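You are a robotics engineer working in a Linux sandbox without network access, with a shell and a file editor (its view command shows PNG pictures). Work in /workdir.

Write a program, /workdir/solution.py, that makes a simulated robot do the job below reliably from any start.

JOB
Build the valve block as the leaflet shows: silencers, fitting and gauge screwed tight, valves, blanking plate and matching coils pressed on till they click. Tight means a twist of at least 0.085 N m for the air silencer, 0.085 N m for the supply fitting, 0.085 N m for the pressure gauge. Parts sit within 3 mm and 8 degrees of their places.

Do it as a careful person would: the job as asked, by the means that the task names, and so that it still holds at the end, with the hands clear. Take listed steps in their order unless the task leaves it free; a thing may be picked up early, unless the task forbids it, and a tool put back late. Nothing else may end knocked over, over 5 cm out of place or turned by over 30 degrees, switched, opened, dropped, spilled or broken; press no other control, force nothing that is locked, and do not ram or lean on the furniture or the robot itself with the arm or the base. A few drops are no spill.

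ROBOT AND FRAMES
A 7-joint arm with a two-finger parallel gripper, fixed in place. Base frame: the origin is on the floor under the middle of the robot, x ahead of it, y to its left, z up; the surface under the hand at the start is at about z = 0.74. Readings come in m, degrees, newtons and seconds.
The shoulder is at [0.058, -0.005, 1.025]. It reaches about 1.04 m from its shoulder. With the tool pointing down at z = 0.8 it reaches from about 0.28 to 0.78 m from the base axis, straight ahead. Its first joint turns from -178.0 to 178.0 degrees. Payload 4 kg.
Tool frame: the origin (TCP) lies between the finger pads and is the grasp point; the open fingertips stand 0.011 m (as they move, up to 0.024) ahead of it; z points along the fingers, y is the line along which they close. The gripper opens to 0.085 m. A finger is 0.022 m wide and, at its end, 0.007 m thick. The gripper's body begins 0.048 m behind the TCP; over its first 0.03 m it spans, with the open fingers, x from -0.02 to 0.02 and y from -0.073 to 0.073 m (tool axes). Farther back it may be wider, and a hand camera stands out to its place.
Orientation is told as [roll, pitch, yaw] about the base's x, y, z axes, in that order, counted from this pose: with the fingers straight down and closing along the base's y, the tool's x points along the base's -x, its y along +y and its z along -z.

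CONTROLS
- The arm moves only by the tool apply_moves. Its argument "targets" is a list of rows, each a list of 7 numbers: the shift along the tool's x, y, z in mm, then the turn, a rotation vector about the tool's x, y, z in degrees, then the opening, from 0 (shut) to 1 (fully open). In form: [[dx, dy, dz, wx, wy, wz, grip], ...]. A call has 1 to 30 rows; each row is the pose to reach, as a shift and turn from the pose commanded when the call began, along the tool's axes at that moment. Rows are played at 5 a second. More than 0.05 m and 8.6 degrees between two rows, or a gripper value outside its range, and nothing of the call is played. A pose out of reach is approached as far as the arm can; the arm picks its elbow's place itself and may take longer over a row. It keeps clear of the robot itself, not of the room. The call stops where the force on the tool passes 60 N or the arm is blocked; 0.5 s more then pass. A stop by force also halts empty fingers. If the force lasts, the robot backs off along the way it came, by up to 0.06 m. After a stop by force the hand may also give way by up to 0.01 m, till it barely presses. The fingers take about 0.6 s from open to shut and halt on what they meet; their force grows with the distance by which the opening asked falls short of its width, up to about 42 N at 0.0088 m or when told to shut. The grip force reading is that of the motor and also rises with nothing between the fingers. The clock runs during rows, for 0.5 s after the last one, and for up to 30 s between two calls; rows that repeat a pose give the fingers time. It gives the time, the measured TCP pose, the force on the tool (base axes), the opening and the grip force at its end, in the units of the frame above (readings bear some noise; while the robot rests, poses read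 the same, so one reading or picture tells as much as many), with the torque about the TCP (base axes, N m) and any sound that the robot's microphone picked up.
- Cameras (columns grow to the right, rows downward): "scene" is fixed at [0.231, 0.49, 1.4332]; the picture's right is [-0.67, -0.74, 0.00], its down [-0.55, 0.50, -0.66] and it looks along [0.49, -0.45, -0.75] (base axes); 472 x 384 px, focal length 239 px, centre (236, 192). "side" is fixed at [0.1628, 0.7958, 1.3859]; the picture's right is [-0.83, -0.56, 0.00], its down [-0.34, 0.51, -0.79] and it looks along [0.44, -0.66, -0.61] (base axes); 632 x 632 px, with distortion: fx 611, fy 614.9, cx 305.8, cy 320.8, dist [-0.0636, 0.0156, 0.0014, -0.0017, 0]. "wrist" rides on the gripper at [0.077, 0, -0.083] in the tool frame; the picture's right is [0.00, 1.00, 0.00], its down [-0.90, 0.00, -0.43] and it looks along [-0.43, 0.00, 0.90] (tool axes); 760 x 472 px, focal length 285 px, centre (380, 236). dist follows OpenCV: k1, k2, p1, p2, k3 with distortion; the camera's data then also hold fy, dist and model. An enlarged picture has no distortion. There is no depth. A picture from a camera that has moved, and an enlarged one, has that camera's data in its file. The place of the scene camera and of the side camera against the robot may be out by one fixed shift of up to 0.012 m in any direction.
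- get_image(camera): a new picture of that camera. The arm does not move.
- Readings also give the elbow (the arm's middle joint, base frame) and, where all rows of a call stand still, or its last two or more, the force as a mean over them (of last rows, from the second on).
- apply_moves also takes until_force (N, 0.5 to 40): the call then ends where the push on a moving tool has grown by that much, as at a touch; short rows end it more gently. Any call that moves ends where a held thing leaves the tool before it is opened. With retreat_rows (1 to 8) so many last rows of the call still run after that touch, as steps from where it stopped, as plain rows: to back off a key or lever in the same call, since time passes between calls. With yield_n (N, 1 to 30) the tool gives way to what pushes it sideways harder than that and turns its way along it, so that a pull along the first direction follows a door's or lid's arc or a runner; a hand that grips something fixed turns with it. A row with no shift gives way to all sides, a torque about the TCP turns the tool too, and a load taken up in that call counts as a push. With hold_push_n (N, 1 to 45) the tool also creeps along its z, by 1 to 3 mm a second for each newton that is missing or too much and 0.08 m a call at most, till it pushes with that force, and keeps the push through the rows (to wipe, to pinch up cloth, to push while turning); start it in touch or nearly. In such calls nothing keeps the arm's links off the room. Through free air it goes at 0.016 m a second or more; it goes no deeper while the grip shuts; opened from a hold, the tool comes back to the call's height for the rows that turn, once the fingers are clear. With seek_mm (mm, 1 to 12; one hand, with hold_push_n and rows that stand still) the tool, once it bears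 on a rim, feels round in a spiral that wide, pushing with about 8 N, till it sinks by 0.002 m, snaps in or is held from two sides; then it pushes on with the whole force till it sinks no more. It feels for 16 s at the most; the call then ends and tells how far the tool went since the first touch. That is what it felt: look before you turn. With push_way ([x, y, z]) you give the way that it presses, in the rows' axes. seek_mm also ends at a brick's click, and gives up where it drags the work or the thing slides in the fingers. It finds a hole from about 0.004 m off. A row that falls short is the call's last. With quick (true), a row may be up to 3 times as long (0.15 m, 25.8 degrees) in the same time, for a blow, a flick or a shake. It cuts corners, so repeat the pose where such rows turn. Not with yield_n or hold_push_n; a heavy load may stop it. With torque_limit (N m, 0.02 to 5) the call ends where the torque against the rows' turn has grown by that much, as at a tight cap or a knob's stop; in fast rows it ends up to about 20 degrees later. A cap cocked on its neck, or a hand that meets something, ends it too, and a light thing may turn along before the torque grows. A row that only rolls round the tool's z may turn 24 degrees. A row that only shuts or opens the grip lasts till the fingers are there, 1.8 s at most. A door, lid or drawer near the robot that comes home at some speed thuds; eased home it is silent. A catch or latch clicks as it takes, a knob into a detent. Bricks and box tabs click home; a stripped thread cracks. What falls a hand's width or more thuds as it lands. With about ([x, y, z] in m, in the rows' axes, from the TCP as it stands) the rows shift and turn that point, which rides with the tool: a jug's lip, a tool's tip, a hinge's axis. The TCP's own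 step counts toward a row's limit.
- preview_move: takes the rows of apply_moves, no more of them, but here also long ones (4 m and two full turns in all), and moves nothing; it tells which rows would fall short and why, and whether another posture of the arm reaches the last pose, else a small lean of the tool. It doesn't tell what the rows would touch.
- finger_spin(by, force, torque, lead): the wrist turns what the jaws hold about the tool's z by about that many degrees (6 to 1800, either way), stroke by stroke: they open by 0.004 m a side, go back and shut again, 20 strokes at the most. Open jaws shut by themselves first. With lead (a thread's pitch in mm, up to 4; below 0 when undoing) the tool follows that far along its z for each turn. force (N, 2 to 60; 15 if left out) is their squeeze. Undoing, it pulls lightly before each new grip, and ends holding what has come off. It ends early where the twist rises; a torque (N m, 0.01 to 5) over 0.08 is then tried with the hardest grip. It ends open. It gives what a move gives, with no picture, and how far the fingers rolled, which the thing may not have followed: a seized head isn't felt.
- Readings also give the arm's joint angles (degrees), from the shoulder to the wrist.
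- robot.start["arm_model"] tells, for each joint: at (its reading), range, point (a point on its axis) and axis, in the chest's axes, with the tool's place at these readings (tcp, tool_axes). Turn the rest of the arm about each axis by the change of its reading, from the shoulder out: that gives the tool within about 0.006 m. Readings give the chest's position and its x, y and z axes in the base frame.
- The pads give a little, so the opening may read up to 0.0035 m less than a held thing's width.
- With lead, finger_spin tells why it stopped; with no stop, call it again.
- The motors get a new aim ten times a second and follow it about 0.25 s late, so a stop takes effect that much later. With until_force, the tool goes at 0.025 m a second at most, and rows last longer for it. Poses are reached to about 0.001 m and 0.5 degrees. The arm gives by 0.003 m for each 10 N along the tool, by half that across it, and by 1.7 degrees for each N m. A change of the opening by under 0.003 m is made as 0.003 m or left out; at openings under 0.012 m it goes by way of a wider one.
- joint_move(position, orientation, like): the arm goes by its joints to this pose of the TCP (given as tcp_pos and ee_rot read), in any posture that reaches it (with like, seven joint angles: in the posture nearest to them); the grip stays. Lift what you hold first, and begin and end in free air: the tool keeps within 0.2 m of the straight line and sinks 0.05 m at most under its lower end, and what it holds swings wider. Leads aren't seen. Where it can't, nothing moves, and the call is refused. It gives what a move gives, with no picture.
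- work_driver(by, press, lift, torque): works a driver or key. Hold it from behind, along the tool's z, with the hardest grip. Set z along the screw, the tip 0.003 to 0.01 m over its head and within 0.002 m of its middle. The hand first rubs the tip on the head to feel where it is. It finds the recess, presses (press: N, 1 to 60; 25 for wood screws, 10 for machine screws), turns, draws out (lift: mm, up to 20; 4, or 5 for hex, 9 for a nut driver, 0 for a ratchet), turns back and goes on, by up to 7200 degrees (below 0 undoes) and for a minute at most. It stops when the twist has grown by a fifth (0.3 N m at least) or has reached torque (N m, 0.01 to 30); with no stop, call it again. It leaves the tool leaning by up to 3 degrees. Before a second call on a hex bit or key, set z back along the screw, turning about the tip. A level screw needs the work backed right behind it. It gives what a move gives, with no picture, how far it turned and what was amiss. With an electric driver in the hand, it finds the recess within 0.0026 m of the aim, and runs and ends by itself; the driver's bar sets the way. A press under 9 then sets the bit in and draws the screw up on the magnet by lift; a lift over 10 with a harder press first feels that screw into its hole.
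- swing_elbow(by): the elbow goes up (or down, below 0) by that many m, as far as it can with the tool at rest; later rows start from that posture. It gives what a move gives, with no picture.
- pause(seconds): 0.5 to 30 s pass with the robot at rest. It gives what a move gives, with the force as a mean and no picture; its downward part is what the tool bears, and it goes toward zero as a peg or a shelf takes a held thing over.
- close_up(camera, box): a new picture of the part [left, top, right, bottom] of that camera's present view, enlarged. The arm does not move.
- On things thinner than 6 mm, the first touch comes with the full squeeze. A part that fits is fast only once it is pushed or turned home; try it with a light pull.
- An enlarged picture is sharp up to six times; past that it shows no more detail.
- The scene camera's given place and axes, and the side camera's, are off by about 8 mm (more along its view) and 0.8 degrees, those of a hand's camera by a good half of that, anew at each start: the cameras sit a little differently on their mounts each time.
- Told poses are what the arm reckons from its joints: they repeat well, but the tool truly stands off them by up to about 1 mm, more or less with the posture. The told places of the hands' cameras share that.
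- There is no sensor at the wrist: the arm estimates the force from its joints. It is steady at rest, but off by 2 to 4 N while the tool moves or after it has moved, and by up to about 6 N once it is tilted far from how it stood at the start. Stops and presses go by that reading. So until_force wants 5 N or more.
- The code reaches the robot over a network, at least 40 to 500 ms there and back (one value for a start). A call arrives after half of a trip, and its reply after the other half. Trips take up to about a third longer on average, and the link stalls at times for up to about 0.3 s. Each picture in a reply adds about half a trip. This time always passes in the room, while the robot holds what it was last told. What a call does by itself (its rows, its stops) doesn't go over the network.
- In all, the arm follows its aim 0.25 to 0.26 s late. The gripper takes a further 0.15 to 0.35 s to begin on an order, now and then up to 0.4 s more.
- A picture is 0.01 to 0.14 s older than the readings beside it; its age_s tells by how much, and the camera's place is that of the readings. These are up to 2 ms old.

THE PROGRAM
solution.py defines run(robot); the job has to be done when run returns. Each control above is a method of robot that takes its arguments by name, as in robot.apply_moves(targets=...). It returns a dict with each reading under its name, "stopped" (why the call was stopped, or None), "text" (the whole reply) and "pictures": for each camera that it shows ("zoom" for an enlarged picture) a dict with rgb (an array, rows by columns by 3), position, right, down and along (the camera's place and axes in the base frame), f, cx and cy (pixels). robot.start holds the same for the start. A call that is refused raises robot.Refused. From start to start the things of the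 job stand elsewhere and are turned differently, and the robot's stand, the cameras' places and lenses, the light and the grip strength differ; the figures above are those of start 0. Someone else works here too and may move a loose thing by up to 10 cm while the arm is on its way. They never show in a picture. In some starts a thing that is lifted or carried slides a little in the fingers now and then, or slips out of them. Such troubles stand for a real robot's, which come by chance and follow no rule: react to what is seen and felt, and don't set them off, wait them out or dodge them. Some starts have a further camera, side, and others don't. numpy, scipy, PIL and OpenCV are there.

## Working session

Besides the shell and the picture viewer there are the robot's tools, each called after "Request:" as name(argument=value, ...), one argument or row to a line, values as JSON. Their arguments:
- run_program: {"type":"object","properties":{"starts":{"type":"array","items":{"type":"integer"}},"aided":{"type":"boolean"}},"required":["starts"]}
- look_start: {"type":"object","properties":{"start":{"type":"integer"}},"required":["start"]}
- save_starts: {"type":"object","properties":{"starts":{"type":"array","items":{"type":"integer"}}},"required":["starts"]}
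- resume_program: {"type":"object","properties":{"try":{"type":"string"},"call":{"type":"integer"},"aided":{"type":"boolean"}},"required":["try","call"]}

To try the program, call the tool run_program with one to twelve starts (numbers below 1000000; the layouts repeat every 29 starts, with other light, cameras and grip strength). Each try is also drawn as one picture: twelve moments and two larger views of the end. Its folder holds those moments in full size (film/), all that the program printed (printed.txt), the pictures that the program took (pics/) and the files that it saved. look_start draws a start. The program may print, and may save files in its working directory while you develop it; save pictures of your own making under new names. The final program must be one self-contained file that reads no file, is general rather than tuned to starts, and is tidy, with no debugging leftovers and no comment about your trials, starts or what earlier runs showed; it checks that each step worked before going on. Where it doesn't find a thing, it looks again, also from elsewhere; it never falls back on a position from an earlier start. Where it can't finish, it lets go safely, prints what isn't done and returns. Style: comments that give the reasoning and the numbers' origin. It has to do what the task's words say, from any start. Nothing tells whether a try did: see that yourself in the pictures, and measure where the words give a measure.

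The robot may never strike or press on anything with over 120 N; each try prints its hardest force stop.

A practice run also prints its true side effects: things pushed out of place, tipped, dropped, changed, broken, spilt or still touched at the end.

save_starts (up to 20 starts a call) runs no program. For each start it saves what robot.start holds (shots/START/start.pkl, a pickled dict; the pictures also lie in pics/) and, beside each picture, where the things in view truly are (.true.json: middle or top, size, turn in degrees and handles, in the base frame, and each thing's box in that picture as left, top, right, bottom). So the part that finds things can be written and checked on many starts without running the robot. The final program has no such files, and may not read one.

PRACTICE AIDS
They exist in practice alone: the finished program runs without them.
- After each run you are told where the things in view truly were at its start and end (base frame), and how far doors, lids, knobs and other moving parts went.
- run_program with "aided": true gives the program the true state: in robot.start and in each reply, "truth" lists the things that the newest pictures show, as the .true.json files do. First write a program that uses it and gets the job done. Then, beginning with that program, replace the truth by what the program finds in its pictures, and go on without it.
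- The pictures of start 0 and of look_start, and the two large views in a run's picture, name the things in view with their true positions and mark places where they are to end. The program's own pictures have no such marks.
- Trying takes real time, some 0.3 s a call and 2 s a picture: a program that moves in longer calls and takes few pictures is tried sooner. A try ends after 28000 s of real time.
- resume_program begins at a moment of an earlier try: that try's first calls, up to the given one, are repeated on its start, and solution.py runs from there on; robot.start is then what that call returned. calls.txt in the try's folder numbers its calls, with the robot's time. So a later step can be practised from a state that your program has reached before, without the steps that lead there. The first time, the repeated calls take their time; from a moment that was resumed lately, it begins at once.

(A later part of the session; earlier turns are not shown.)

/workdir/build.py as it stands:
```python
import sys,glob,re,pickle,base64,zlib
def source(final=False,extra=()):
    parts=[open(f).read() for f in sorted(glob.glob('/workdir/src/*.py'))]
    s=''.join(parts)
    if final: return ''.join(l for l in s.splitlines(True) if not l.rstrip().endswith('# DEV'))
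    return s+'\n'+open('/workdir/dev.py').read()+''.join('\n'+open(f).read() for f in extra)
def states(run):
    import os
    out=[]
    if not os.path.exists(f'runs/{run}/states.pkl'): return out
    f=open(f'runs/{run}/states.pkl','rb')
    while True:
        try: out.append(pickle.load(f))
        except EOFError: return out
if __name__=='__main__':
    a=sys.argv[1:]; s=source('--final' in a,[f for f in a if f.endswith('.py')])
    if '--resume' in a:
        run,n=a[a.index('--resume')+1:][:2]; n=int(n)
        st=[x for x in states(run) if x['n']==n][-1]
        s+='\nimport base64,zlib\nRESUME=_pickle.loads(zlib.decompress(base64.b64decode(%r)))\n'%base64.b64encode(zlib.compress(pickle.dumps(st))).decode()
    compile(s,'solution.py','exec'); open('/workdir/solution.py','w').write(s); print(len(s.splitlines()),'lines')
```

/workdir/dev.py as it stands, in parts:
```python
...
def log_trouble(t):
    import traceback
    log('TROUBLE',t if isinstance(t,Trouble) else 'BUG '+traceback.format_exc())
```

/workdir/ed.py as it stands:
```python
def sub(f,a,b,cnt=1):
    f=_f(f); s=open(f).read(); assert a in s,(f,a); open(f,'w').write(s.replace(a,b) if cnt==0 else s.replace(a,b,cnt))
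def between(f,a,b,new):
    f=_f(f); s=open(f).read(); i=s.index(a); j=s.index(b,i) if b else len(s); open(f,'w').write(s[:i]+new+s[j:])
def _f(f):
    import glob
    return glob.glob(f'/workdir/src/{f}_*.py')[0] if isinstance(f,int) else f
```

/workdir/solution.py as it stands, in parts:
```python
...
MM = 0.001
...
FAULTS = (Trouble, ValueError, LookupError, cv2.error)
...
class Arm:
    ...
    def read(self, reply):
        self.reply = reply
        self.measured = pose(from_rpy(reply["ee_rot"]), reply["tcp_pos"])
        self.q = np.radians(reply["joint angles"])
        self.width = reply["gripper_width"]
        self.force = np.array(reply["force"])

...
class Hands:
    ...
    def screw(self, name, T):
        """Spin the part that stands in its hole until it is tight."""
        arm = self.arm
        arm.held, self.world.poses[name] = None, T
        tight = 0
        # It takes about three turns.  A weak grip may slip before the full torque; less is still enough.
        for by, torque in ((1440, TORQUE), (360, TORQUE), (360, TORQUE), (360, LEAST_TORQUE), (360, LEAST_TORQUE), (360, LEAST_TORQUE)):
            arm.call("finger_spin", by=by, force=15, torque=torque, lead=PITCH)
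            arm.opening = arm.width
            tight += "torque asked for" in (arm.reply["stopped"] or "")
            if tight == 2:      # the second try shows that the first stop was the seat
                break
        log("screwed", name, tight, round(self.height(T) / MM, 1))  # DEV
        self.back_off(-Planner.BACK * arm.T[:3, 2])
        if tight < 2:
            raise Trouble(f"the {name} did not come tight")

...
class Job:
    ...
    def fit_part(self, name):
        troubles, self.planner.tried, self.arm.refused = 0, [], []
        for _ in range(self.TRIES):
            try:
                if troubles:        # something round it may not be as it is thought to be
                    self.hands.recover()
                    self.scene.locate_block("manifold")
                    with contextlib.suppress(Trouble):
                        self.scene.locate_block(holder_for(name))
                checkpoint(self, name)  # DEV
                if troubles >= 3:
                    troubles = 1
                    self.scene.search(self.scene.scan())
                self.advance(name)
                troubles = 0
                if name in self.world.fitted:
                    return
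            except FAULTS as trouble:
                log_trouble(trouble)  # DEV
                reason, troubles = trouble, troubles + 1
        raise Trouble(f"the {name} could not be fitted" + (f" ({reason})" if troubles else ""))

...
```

```bash
cd /workdir && sed -i "s/^RUNS=.*/RUNS=['013_start%d'%n for n in(0,5,10,14,26)]+['015_start%d'%n for n in(1,2,3,4,6,7,8,9,11,12)]+['016_start%d'%n for n in(13,15,16,17,18,19,20,21,22,23)]+['017_start%d'%n for n in(24,25,27,28)]/" mc.py && (timeout 3000 python3 mc.py 1000:1300 > mc0.txt 2>&1 &) ; cat src/60_scene.py
```

```text
# ---------------------------------------------------------------- keeping the world up to date

# In the order in which they are searched for: what is found no longer confuses the smaller ones.
PARTS = ("blue valve", "red valve", "yellow valve", "plate", "gauge", "blue coil", "red coil", "yellow coil",
         "silencer 1", "silencer 2", "fitting")


class Scene:
    """Finds the things on the bench with the wrist camera and writes them into the world."""

    def __init__(self, camera):
        self.camera, self.arm, self.world = camera, camera.arm, camera.world

    def survey(self):
        """Find the bench and what is on it, and the camera's true seat."""
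        self.world.poses = {}
        # Until the bench is known, keep above anything that may stand on it.
        self.world.fences = [(box("black", (-2000, 2000), (-2000, 2000), (0, 270)), flat_pose(0, 0, BENCH_Z, 0))]
        wide = []
        for azimuths in ((-20, 15, 50), (75, 0, -50)):
            for azimuth in np.radians(azimuths):
                out = np.array([math.cos(azimuth), math.sin(azimuth), 0])
                T = self.camera.stance(0.74 * out + BENCH_Z * Z, 0.48 * out + 1.33 * Z, azimuth)
                found = self.arm.posture(T)
                with contextlib.suppress(Refusal):
                    if found:
                        self.arm.travel(T, found[1])
                wide.append(self.camera.take())
            score, bench = find_block("bench", wide, half=1.3, cell=8 * MM)[0]
            if score > 0.4:     # the bench gives 0.5 to 0.6, anything else under 0.35
                break
        else:
            raise Trouble("the bench was not found")
        self.set_bench(bench, wide)
        blocks = [find_block(name, wide, bench.T[:2, 3], 0.65, within=self.world.on_bench)[0][1] for name in BLOCKS]
        fit(blocks, wide, (10, 7, 5, 4))
        self.world.poses.update({g.name: g.T for g in blocks})
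        self.world.poses["leaflet"] = find_leaflet(self.world.bench, wide).T
        views = self.scan()
        self.calibrate(blocks, wide + views)
        self.set_bench(bench, wide)
        self.world.poses["leaflet"] = find_leaflet(self.world.bench, wide).T
        self.set_fences()
        self.search(views)

    def set_fences(self):
        """The partition stands right behind the bench, the packing table with its tall things at its right end."""
        self.world.fences = [(box("black", (-1500, 1500), (250, 400), (0, 1500)), self.world.bench),
                             (box("black", (600, 1500), (-450, 400), (0, 90)), self.world.bench),
                             (box("black", (620, 1500), (50, 400), (0, 280)), self.world.bench)]

    def set_bench(self, bench, views):
        fit([bench], views, (15, 10, 6, 4))
        faces_robot = bench.T[:2, 1] @ bench.T[:2, 3] > 0
        self.world.bench = bench.T if faces_robot else bench.T @ flat_pose(0, 0, 0, math.pi)
        front = carry(self.world.bench, [(x, y, 0) for x in np.arange(-0.5, 0.5, 0.01) for y in np.arange(-0.23, 0, 0.01)])
        colours = np.vstack([v.sample(v.rgb, v.project(front[~v.hidden(front)])[None])[0] for v in views
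                             if not v.hidden(front).all()]) + 0.004
        self.camera.bench_colour = np.median(colours / colours[:, 1:2], axis=0)

    def scan(self):
        """Pictures of the whole bench, each spot from two places a quarter of a metre apart."""
        bench, views = self.world.bench, []
        rear = math.atan2(bench[1, 1], bench[0, 1])
        spots = np.array(list(itertools.product(np.arange(-0.55, 0.56, 0.025), np.arange(-0.25, 0.26, 0.025), [0.01])))
        spots = spots[np.linalg.norm(carry(bench, spots)[:, :2], axis=1) < 1.05]        # farther ones are out of reach
        for x in np.linspace(0.52, -0.52, 5):
            sight = bench[:3, :3] @ unit(np.array([-0.4 * x, 0.2, -1]))
            with contextlib.suppress(Trouble):
                self.camera.look_at(carry(bench, (0.8 * x, -0.06, 0)), 0.5, sight, headings=rear + np.radians([0, -25, 25]))
                views += self.camera.cover(carry(bench, spots[np.abs(spots[:, 0] - x) < 0.29]))
        return views

    def calibrate(self, blocks, views):
        """Fit the camera's seat to the three blocks, seen with the hand turned many ways."""
        manifold = blocks[0]
        sights = []
        for heading in np.radians([-100, 0, 100]) + math.atan2(manifold.T[1, 3], manifold.T[0, 3]):
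            with contextlib.suppress(Trouble):
                sights.append(self.camera.look_at(self.world.middle("manifold"), 0.4, unlike=sights, headings=[heading]))
                views.append(self.camera.take_of(carry(manifold.T, manifold.shape.corners)))
        fit(blocks, views, (12, 8, 6, 4, 3, 2), self.camera)
        # Only the holes tell the manifold's two ends apart.
        ways = [Guess("manifold", manifold.T @ flat_pose(0, 0, 0, yaw), FLAT) for yaw in (0, math.pi)]
        for way in ways:
            fit([way], views, (2, 1.2, 0.8))
        blocks[0] = max(ways, key=lambda g: g.support)
        fit(blocks, views, (2, 1.2, 0.8, 0.8), self.camera)
        log("calibrated", np.r_[self.camera.fix[:3, 3] / MM, rotvec(self.camera.fix[:3, :3]) / DEG].round(2), [round(g.support, 2) for g in ways + blocks])  # DEV
        self.world.poses.update({g.name: g.T for g in blocks})

    def search(self, views):
        """Find all loose parts afresh in these pictures; the doubtful ones get a close look."""
        names = [name for name in PARTS if name not in self.world.fitted and name != self.arm.held]
        for name in names:
            self.world.poses.pop(name, None)
        for look_closely in (False, True):
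            for name in names:
                if name not in self.world.poses:
                    guesses = find_part(name, views, self.world.bench[:2, 3], 0.6)
                    if guesses and guesses[0].score > SURE:
                        self.world.poses[name] = settled(guesses[0], views).T
                    elif look_closely:
                        with contextlib.suppress(Trouble):      # it is looked for again when its turn comes
                            self.confirm_any(name, guesses)

    def views_of(self, spot, half, count=2, ignore=(), distance=0.3):
        """Enlarged pictures of a spot from directions that differ by some 35 degrees."""
        sights, views = [], []
        for _ in range(count):
            sights.append(self.camera.look_at(spot, distance, ignore=ignore, unlike=sights))
            views.append(self.camera.take_of(spot + half * np.array([X, -X, Y, -Y])))
        return views

    def confirm(self, name, T, reach=0.025):
        """Look closely at where a part is thought to be.  Tells whether it is there, and notes its pose."""
        shape = self.world.shape(name)
        spot = carry(T, shape.middle)
        views = self.views_of(spot, shape.radius + reach, ignore=[name], distance=0.3 + reach)
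        guesses = find_part(name, views, spot, reach, T)
        if guesses[0].score > LIKELY:
            self.world.poses[name] = settled(guesses[0], views).T
        return guesses[0].score > LIKELY

    def confirm_any(self, name, guesses):
        return any(self.confirm(name, T) for _, T in distinct([(g.score, g.T) for g in guesses], 4, 0.04, math.pi))

    def locate(self, name):
        """Look closely at a part; where it is not in its place, look round that and then everywhere."""
        world = self.world
        if name in world.poses:
            if self.confirm(name, world.poses[name]):
                return
            spot, reach = world.middle(name), 0.15      # things are moved by up to 10 cm
            guesses = find_part(name, self.views_of(spot, reach + 0.03, ignore=[name], distance=0.45), spot, reach)
            if self.confirm_any(name, [g for g in guesses if g.score > 0.35]):
                return
        self.search(self.scan())
        if name not in world.poses or not self.confirm(name, world.poses[name]):
            raise Trouble(f"the {name} was not found")

    def locate_block(self, name):
        """Measure a block's place afresh, since pushing and screwing shift it.  Gives the pictures taken."""
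        world, name = self.world, name if name in BLOCKS else "manifold"
        for reach, count in ((0.02, 1), (0.13, 2)):
            spot, was, size = world.middle(name), world.poses[name], SHAPES[name].radius + reach
            views = self.views_of(spot, size, count, [name, *world.fitted], 0.33 + reach)
            guesses = [Guess(name, was, FLAT)] + [g for _, g in find_block(name, views, spot, size + 0.01)]
            for guess in guesses:
                fit([guess], views, (6, 4, 3, 2, 1.2, 0.8))
            # Of two poses that look alike, the one that is turned less from the last is the likelier.
            best = max(guesses, key=lambda g: g.support - 0.05 * gap(g.T, was)[1])
            log("block found", name, [round(g.support, 2) for g in guesses], round(best.seen, 2), round(gap(best.T, was)[0] / MM, 1), round(gap(best.T, was)[1] / DEG, 1))  # DEV
            if best.support > (0.65 if count == 1 else 0.5):
                world.move_block(name, best.T)
                return views
        raise Trouble(f"the {name} was not found")

    def sits_right(self, name, block, seat, views):
        """Whether the pictures show the part at `seat` (in the block's frame), within the task's 3 mm and 8 degrees.

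        No part can sink below its seat, so what reads that way is the pictures' error of depth.
        """
        base = Guess(block, self.world.poses[block], leeway(1.5, 0.3, 0.05, 0.4))
        fit([base], views, (3, 2, 1.2, 0.8))
        goal = base.T @ seat
        is_round = family(name) not in ("valve", "plate")
        part = best_fit(name, [goal], leeway(0.7, 4, 3, 20 if is_round else 3), views)
        off, askew = (part.T - goal)[:3, 3], gap(same_roll(part.T, goal) if is_round else part.T, goal)[1]
        log("sits", name, len(views), round(base.support, 2), round(base.seen, 2), (base.moved / ([MM] * 3 + [DEG] * 3)).round(1), round(part.support, 2), round(part.seen, 2), ((part.T - goal)[:3, 3] / MM).round(1), round(askew / DEG, 1))  # DEV
        return part.support > 0.5 and np.hypot(*off[:2]) < 2.5 * MM and -5 * MM < off[2] < 2.2 * MM and askew < 7 * DEG


def settled(guess, views):
    """A part that is within a few degrees and mm of resting plainly, or of standing in a holder, is taken to do so."""
    R, shape = guess.T[:3, :3], guess.shape
    kind = World.kind(guess.name)
    for attitude in attitudes(kind)[:3]:
        up = attitude[2]
        if shape.radius < 0.04:     # a round part rests the same however it is rolled
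            up = np.r_[unit(R[2, :2]) * np.hypot(*up[:2]), up[2]]
        if angle_between(R[2], up) < 5 * DEG:
            level = R @ turn(unit(np.cross(up, R[2])), angle_between(up, R[2]))
            middle = carry(guess.T, shape.middle)
            ground = views[0].camera.world.ground(middle[None])[0]
            in_hole = up[2] > 0.99 and ground > 0
            height = BENCH_Z + ground - in_hole * SHANK - ((shape.corners - shape.middle) @ attitude[2]).min()
            if abs(middle[2] - height) < 3.5 * MM and not (in_hole and ground > 0.02):      # in the manifold it may stand at any depth
                resting = Guess(guess.name, pose(level, np.r_[middle[:2], height] - level @ shape.middle), leeway(20, 0.2, 0.3, 20))
                if rate(resting, views, (2, 1.2, 0.8)).score > guess.score - 0.12:
                    return resting
    return guess
```

```bash
cd /workdir && f(){ sed -n "$2,$3p" runs/017_start$1/log.txt | sed 's/ q=\[[^]]*\]//; s/ gf=[0-9.]*//; s/apply_moves */am /; s/joint_move */jm /' | cut -c1-210; echo ...; }; f 49 355 412; f 36 795 822
```

```text
  #260 t=665.4 am 1 {'until_force': 10} p=[0.5706, 0.3895, 0.7836] r=[0.1, -0.4, 150.9] F=[1.0, 0.1, -0.9] w=30.0 err[-0.2 -0.4  0. ] 
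  #261 t=667.2 am 4  p=[0.5707, 0.3896, 0.7838] r=[0.1, -0.4, 150.9] F=[2.3, 1.3, -0.6] w=17.9 err[-0.1 -0.3  0.2] 
  #262 t=668.7 am 4  p=[0.5711, 0.3904, 0.8059] r=[0.1, -0.4, 150.9] F=[0.3, 2.6, 0.5] w=17.9 err[0.3 0.5 0.3] 
  #263 picture 74 f=523.4 real=987
left fitting holder 0.99 0.72 [-1.  -0.5 -0.   0.  -0.   0. ]
  #264 t=670.3 jm p=[0.572, 0.3908, 0.8656] r=[0.1, -0.4, 150.9] F=[1.7, -0.6, -1.3] w=17.9 err[0.4 0.5 0.1] 
  #265 t=672.5 jm p=[0.5504, 0.2111, 0.8654] r=[0.0, 0.0, 150.9] F=[2.4, -1.1, -0.9] w=17.9 err[-0.2 -0.4 -0.1] 
  #266 t=673.6 jm p=[0.5501, 0.2115, 0.8226] r=[0.0, 0.0, 150.9] F=[-0.3, -1.2, -0.4] w=17.9 err[-0.5  0.  -0.3] 
  #267 picture 75 f=542.7 real=991
hold fitting  0.93 0.94 0.74 [-0.5  0.1 -0. ] [ 1.1  0.1 -2.7] [ 0.  -0.5  0. ]
block manifold 0.96 0.28 [-0.9  0.   0.   0.   0.  -0.2]
  #268 t=674.8 am 1  p=[0.5506, 0.2118, 0.8149] r=[0.0, 0.1, 150.4] F=[0.3, 0.2, 0.2] w=17.9 err[0.3 0.4 0. ] 
  #269 t=676.3 am 1 {'until_force': 7} p=[0.5494, 0.2126, 0.8071] r=[-0.1, 0.0, 150.4] F=[-0.5, 0.8, -1.6] w=17.9 err[-0.9  1.2  4.7] stopped in row 1: the force on the tool changed by as much as was asked; the
lowered fitting manifold 4.2
  #270 t=697.4 finger_spin  {'by': 1440, 'force': 15, 'torque': 0.15, 'lead': 1.3} p=[0.5503, 0.212, 0.806] r=[-0.2, 0.3, -179.2] F=[2.6, 1.4, -0.8] w=0.0  fingers rolled: 150.0 | strokes: 2 | stopped: the grip
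  #271 t=699.5 finger_spin  {'by': 360, 'force': 15, 'torque': 0.15, 'lead': 1.3} p=[0.5502, 0.212, 0.8059] r=[-0.2, 0.3, -179.2] F=[2.6, 1.3, -0.8] w=0.0  fingers rolled: 0.0 | strokes: 0 | stopped: the jaws a
  #272 t=701.7 finger_spin  {'by': 360, 'force': 15, 'torque': 0.15, 'lead': 1.3} p=[0.5502, 0.212, 0.806] r=[-0.2, 0.3, -179.2] F=[2.5, 1.4, -0.8] w=0.0  fingers rolled: 0.0 | strokes: 0 | stopped: the jaws ar
  #273 t=703.8 finger_spin  {'by': 360, 'force': 15, 'torque': 0.115, 'lead': 1.3} p=[0.5503, 0.212, 0.806] r=[-0.2, 0.3, -179.2] F=[2.5, 1.3, -0.8] w=0.0  fingers rolled: 0.0 | strokes: 0 | stopped: the jaws a
  #274 t=705.9 finger_spin  {'by': 360, 'force': 15, 'torque': 0.115, 'lead': 1.3} p=[0.5502, 0.212, 0.806] r=[-0.2, 0.3, -179.2] F=[2.4, 1.3, -0.7] w=0.0  fingers rolled: 0.0 | strokes: 0 | stopped: the jaws a
  #275 t=708.1 finger_spin  {'by': 360, 'force': 15, 'torque': 0.115, 'lead': 1.3} p=[0.5502, 0.212, 0.8059] r=[-0.2, 0.3, -179.2] F=[2.5, 1.4, -0.7] w=0.0  fingers rolled: 0.0 | strokes: 0 | stopped: the jaws 
screwed fitting 0 3.0
  #276 t=709.1 am 2  p=[0.55, 0.2113, 0.851] r=[-0.2, 0.3, -179.2] F=[0.0, -1.5, -1.9] w=0.0 err[ 0.  -0.5  0.1] 
TROUBLE the fitting did not come tight
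  #277 t=711.0 jm p=[0.5122, 0.1522, 1.0146] r=[-0.1, 7.9, -180.0] F=[0.9, 0.5, -0.6] w=0.0 err[-0.2  0.4  0.6] 
  #278 picture 76 f=450.1 real=1017
block found manifold [0.98, 0.99, 0.48, 0.12] 0.85 0.7 0.1
  #279 t=713.6 jm p=[0.4869, 0.3277, 1.006] r=[0.1, 8.2, -150.0] F=[1.6, -1.1, -0.2] w=0.0 err[-0.3  0.2 -0.1] 
  #280 picture 77 f=849.8 real=1020
block found fitting holder [1.0, 0.99, 0.99, 0.99] 1.0 0.7 0.0
== checkpoint 280 fitting
  #281 t=716.0 jm p=[0.4845, 0.2113, 1.0152] r=[-0.1, 8.0, 179.6] F=[1.0, 1.5, -0.4] w=0.0 err[-0.5 -0.3  0.1] 
  #282 picture 78 f=1354.4 real=1023
  #283 t=718.5 jm p=[0.4917, 0.3034, 0.998] r=[26.6, -6.0, -152.7] F=[1.4, -0.6, -1.2] w=0.0 err[-0.1  0.2 -0.3] 
  #284 picture 79 f=1462.9 real=1025
fitting [(0.82, 0.96, [0.569, 0.239, 0.779], 90), (0.82, 0.96, [0.57, 0.239, 0.779], 90), (0.55, 0.63, [0.565, 0.24, 0.778], 90)]
== at fitting [0.5693 0.2391 0.781 ] 90
== move fitting -> None cost 1.4 lean 90 w 20 [0.4631 0.2174 0.7491]
  #285 t=729.6 am 4  p=[0.4918, 0.3034, 0.9981] r=[26.5, -6.0, -152.8] F=[1.5, -0.7, -1.2] w=32.0 err[-0.   0.2 -0.2] 
  #286 t=732.2 jm p=[0.5701, 0.2396, 0.8441] r=[0.0, 0.1, 170.3] F=[1.1, 1.1, -0.9] w=32.0 err[-0.2  0.7 -0.2] 
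  #287 picture 80 f=1462.9 real=1050
pre-grasp fitting 0.99 1.0 [-0.4  0.   0.  -0.  -0.   0. ]
  #288 t=733.4 am 1  p=[0.5698, 0.2395, 0.8217] r=[0.0, 0.0, 170.4] F=[-1.1, 1.0, -1.3] w=32.0 err[-0.   0.6 -0.1] 
  #289 t=734.9 am 1 {'until_force': 10} p=[0.5698, 0.2389, 0.7988] r=[0.0, 0.1, 170.4] F=[1.0, -1.0, 0.2] w=32.0 err[-0.   0.  -0.5] 
  #290 t=736.8 am 4  p=[0.5697, 0.2389, 0.7987] r=[0.0, 0.1, 169.9] F=[1.5, -1.4, -1.2] w=20.7 err[-0.1  0.  -0.6] 
  #291 t=738.0 am 3  p=[0.5695, 0.2392, 0.8294] r=[0.0, 0.1, 169.9] F=[1.4, -0.3, -1.3] w=20.7 err[-0.3  0.3  0.1] 
  #292 t=739.2 jm p=[0.5702, 0.2389, 0.8794] r=[0.0, 0.1, 169.9] F=[-1.3, 0.7, -2.5] w=20.7 err[-0.2  0.6 -0. ] 
  #293 t=742.5 jm p=[0.517, 0.2378, 0.8795] r=[0.2, 0.1, -139.9] F=[0.4, -0.8, -1.0] w=20.7 err[0.4 0.5 0.1] 
  #294 t=745.6 jm p=[0.4625, 0.2366, 0.8796] r=[0.1, 0.1, -90.0] F=[0.4, 2.5, -1.6] w=20.7 err[-0.4  0.4  0.2] 
  #295 t=747.3 jm p=[0.4621, 0.2363, 0.7787] r=[0.0, 0.1, -90.0] F=[1.5, -0.3, 0.5] w=20.7 err[-1.  -0.1 -0.7] 
  #296 picture 81 f=1004.4 real=1063
hold fitting  1.0 1.0 0.81 [-0.6  0.2 -0. ] [ 0.2  0.2 -1. ] [0.  0.1 0. ]
  #297 t=748.6 am 1  p=[0.4629, 0.237, 0.772] r=[0.1, 0.1, -90.0] F=[0.5, 0.6, -2.3] w=20.7 err[-0.   0.   0.6] 
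  #298 t=749.4 am 1 {'until_force': 7} p=[0.4629, 0.2368, 0.7666] r=[0.0, 0.1, -90.0] F=[0.5, 0.9, -2.8] w=20.7 err[-0.  -0.2 -0.3] 
lowered fitting None -0.9
  #299 t=751.3 am 4  p=[0.4629, 0.2368, 0.7666] r=[0.0, 0.1, -90.0] F=[0.4, 0.9, -2.5] w=33.1 err[-0.  -0.2 -0.3] 
  #300 t=752.3 am 2  p=[0.4625, 0.2377, 0.8118] r=[0.1, 0.1, -90.0] F=[0.3, -0.4, -2.0] w=33.1 err[-0.4  0.7 -0.1] 
== checkpoint 300 fitting
  #301 t=754.3 jm p=[0.4305, 0.179, 0.9833] r=[-0.1, 7.9, -120.2] F=[-0.5, -0.1, -2.4] w=33.1 err[-0.2 -0.2  0.6] 
...
  #570 t=1311.0 am 1 {'until_force': 10} p=[0.5495, 0.0351, 0.7708] r=[0.0, 0.1, 74.2] F=[0.5, 0.0, -1.3] w=36.3 err[ 0.1  0.  -0.1] 
  #571 t=1312.6 am 4  p=[0.5494, 0.0351, 0.7707] r=[0.0, 0.1, 74.2] F=[0.7, 0.2, -1.4] w=24.5 err[ 0.   0.  -0.2] 
  #572 t=1313.9 am 3  p=[0.5492, 0.0354, 0.8004] r=[0.0, 0.1, 74.2] F=[1.1, -0.8, -2.6] w=24.5 err[-0.2  0.3 -0.5] 
  #573 t=1315.7 jm p=[0.5492, 0.0361, 0.9006] r=[-0.1, 0.1, 74.2] F=[-0.6, 0.3, -1.5] w=24.5 err[ 0.   0.4 -0. ] 
  #574 t=1318.3 jm p=[0.6886, 0.1197, 0.9006] r=[-0.1, 0.1, 89.5] F=[-0.2, 0.5, -2.4] w=24.5 err[ 0.   0.5 -0.1] 
  #575 t=1319.3 jm p=[0.6884, 0.1194, 0.872] r=[-0.1, 0.1, 89.5] F=[-0.2, 0.4, -3.3] w=24.5 err[-0.2  0.2 -0.1] 
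  #576 picture 144 f=477.3 real=1644
hold red coil  0.98 0.98 0.73 [ 1.6 -0.5  0. ] [ 0.3 -0.5  2.2] [-0.   0.6 -0. ]
block red valve 0.99 0.86 [ 1.2  0.1 -0.   0.  -0.   0. ]
  #577 t=1320.4 am 1  p=[0.6897, 0.1208, 0.8636] r=[-0.2, 0.1, 89.5] F=[0.7, 0.3, -1.8] w=24.5 err[ 0.3 -0.1 -0.5] 
  #578 t=1321.6 am 2 {'until_force': 7} p=[0.6895, 0.1203, 0.862] r=[-0.1, 0.1, 89.4] F=[0.5, -0.7, -1.2] w=24.5 err[ 0.1 -0.6 29.4] stopped in row 1: the force on the tool changed by as much as was asked; the 
lowered red coil red valve 28.9
  #579 t=1339.5 am 3 {'hold_push_n': 10, 'push_way': [-0.0017453283658983088, 0.001745325707611866, 0.9999969538288952], 'seek_mm': 4} p=[0.6813, 0.1166, 0.8356] r=[-0.6, -0.4, 88.9] F=[2.6, 2.2, 7.3] w=23.9 er
  #580 t=1340.4 jm p=[0.6814, 0.1167, 0.8359] r=[-0.6, -0.5, 88.9] F=[0.1, -0.5, 0.7] w=23.9 err[0.1 0.1 0.3] 
felt 2.8 [-7.7 -3.9]
  #581 t=1343.2 am 11 {'hold_push_n': 22, 'push_way': [0.0069812602979615525, 0.010471528926253621, 0.9999208014070907]} p=[0.6819, 0.117, 0.8348] r=[-0.8, -0.6, 89.0] F=[-7.7, -1.3, 21.4] w=23.9 err[ 0.6  0.4 
pressed red coil 22 1.7 [-7.7 -1.3 21.4] True
  #582 t=1344.0 jm p=[0.6819, 0.1171, 0.8349] r=[-0.7, -0.6, 89.0] F=[0.5, -0.1, -1.7] w=23.9 err[0.  0.1 0.1] 
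  #583 t=1345.6 am 4  p=[0.6819, 0.1171, 0.835] r=[-0.7, -0.6, 89.0] F=[2.0, 0.8, -2.3] w=36.3 err[0.  0.1 0.2] 
  #584 t=1346.6 am 2  p=[0.6808, 0.1163, 0.8792] r=[-0.7, -0.6, 88.9] F=[0.2, 1.0, -1.9] w=36.3 err[-0.5 -0.2 -0.6] 
  #585 picture 145 f=768.5 real=1692
  #586 t=1348.5 jm p=[0.6339, 0.2033, 1.0146] r=[0.1, 8.0, 120.3] F=[0.7, 1.4, -0.2] w=36.3 err[-0.4  0.8  0.1] 
  #587 picture 146 f=500.3 real=1694
block found manifold [0.97, 0.97, 0.71, 0.15] 0.31 6.5 2.2
sits red coil 2 0.82 0.65 [ 0.3 -0.2 -0.3 -0.  -0.   0.1] 0.91 0.8 [-0.1 -0.  -0.3] 2.3
== checkpoint 587 yellow coil
  #588 t=1352.0 jm p=[0.5455, 0.0373, 0.9869] r=[-0.2, 8.2, 90.0] F=[-0.6, -0.2, -0.6] w=36.3 err[-0.5 -0.2  0.1] 
  #589 picture 147 f=1345.9 real=1699
...
```

```bash
cd /workdir && python3 - <<'E'
from ed import *
sub(80,"            if tight == 2:      # the second try shows that the first stop was the seat\n","            if tight == 2 or arm.width < 3 * MM:        # the second try shows that the first stop was the seat\n")
sub(90,"""    except FAULTS as trouble:
        log_trouble(trouble)  # DEV
        print(f"Giving up: {trouble}.")
        with contextlib.suppress(*FAULTS):""","""    except Exception as trouble:        # whatever it is, the hand is to end empty and clear
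        log_trouble(trouble)  # DEV
        print(f"Giving up: {trouble}.")
        with contextlib.suppress(Exception):""")
E
python3 build.py && python3 -c "import ast;ast.parse(open('solution.py').read())"; cat dev.py | head -70; cat mc0.txt | grep -c OK; grep FAIL mc0.txt
```

```text
2190 lines
import pickle as _pickle, time as _time
_LOG=None; _N=[0]; _T0=_time.time()
def log(*a):
    global _LOG
    if _LOG is None: _LOG=open('log.txt','w')
    np.set_printoptions(suppress=True,precision=4,linewidth=170)
    print(*a,file=_LOG,flush=True)
def log_call(control,arguments,reply,goal):
    _N[0]+=1
    extra=[l for l in reply['text'].split('\n') if not l.startswith(('t:','tcp_pos','ee_rot','force:','moment:','gripper_width','grip_force','joint angles','elbow','chest','joints allow','mean force','truth'))]
    a={k:v for k,v in arguments.items() if k not in('targets','position','orientation','like')}
    e='' if goal is None else 'err%s'%((np.array(reply['tcp_pos'])-goal[:3,3])*1000).round(1)
    log(f"  #{_N[0]} t={reply['t']} {control} {len(arguments.get('targets',[])) or ''} {a or ''} p={reply['tcp_pos']} r={reply['ee_rot']} F={reply['force']} w={reply['gripper_width']*1000:.1f} gf={reply['grip_force']} {e} q={np.round(reply['joint angles']).astype(int).tolist()}",' | '.join(extra))
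PICS=[]; TRUTH=[None]
def log_picture(camera,picture):
    _N[0]+=1
    ok,b=cv2.imencode('.png',picture['rgb'])
    rec=dict(truth=TRUTH[0],n=_N[0],pic={k:v for k,v in picture.items() if k!='rgb'},png=b,width=camera.arm.width,fix=camera.fix.copy(),poses={k:v.copy() for k,v in camera.world.poses.items()},held=camera.arm.held,hold=camera.arm.hold,bench=camera.world.bench,colour=camera.bench_colour)
    with open('views.pkl','ab') as f: _pickle.dump(rec,f)
    PICS.append(_N[0]); log(f'  #{_N[0]} picture {len(PICS)-1} f={picture["f"]} real={_time.time()-_T0:.0f}')
VERBOSE=3
RESUME=None
class _Resumed:
    def __init__(s,robot): s._r=robot; s.start={**robot.start,**RESUME['start']}; _N[0]=RESUME['n']; s.start['pictures']['wrist']['rgb']=np.zeros(RESUME['shape'],np.uint8)
    def __getattr__(s,k): return getattr(s._r,k)
def checkpoint(job,label):
    if _time.time()-_T0>3800: raise Trouble('dev time cap')
    w=job.world; s=job.arm.robot.start; p=dict(s['pictures']['wrist']); p['rgb']=np.zeros_like(p['rgb'])
    st=dict(n=_N[0],label=label,poses=dict(w.poses),fitted=list(w.fitted),bench=w.bench,fix=job.camera.fix,colour=job.camera.bench_colour,T=job.arm.T,opening=job.arm.opening,q=job.arm.q,
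            start={**{k:s[k] for k in('arm_model','chest axes','chest position')},'pictures':{'wrist':p}})
    p['rgb']=np.broadcast_to(np.uint8(0),p['rgb'].shape); st['start']['pictures']['wrist']={k:v for k,v in p.items() if k!='rgb'}; st['shape']=p['rgb'].shape
    with open('states.pkl','ab') as f: _pickle.dump(st,f)
    log('== checkpoint',_N[0],label)
def restore(job,st=None):
    st=st or RESUME; w=job.world; w.poses=dict(st['poses']); w.fitted=list(st['fitted']); w.bench=st['bench']; job.camera.fix=st['fix']; job.camera.bench_colour=st['colour']; job.arm.T=st['T']; job.arm.opening=st['opening']
    job.scene.set_fences()
def log_trouble(t):
    import traceback
    log('TROUBLE',t if isinstance(t,Trouble) else 'BUG '+traceback.format_exc())
14
```

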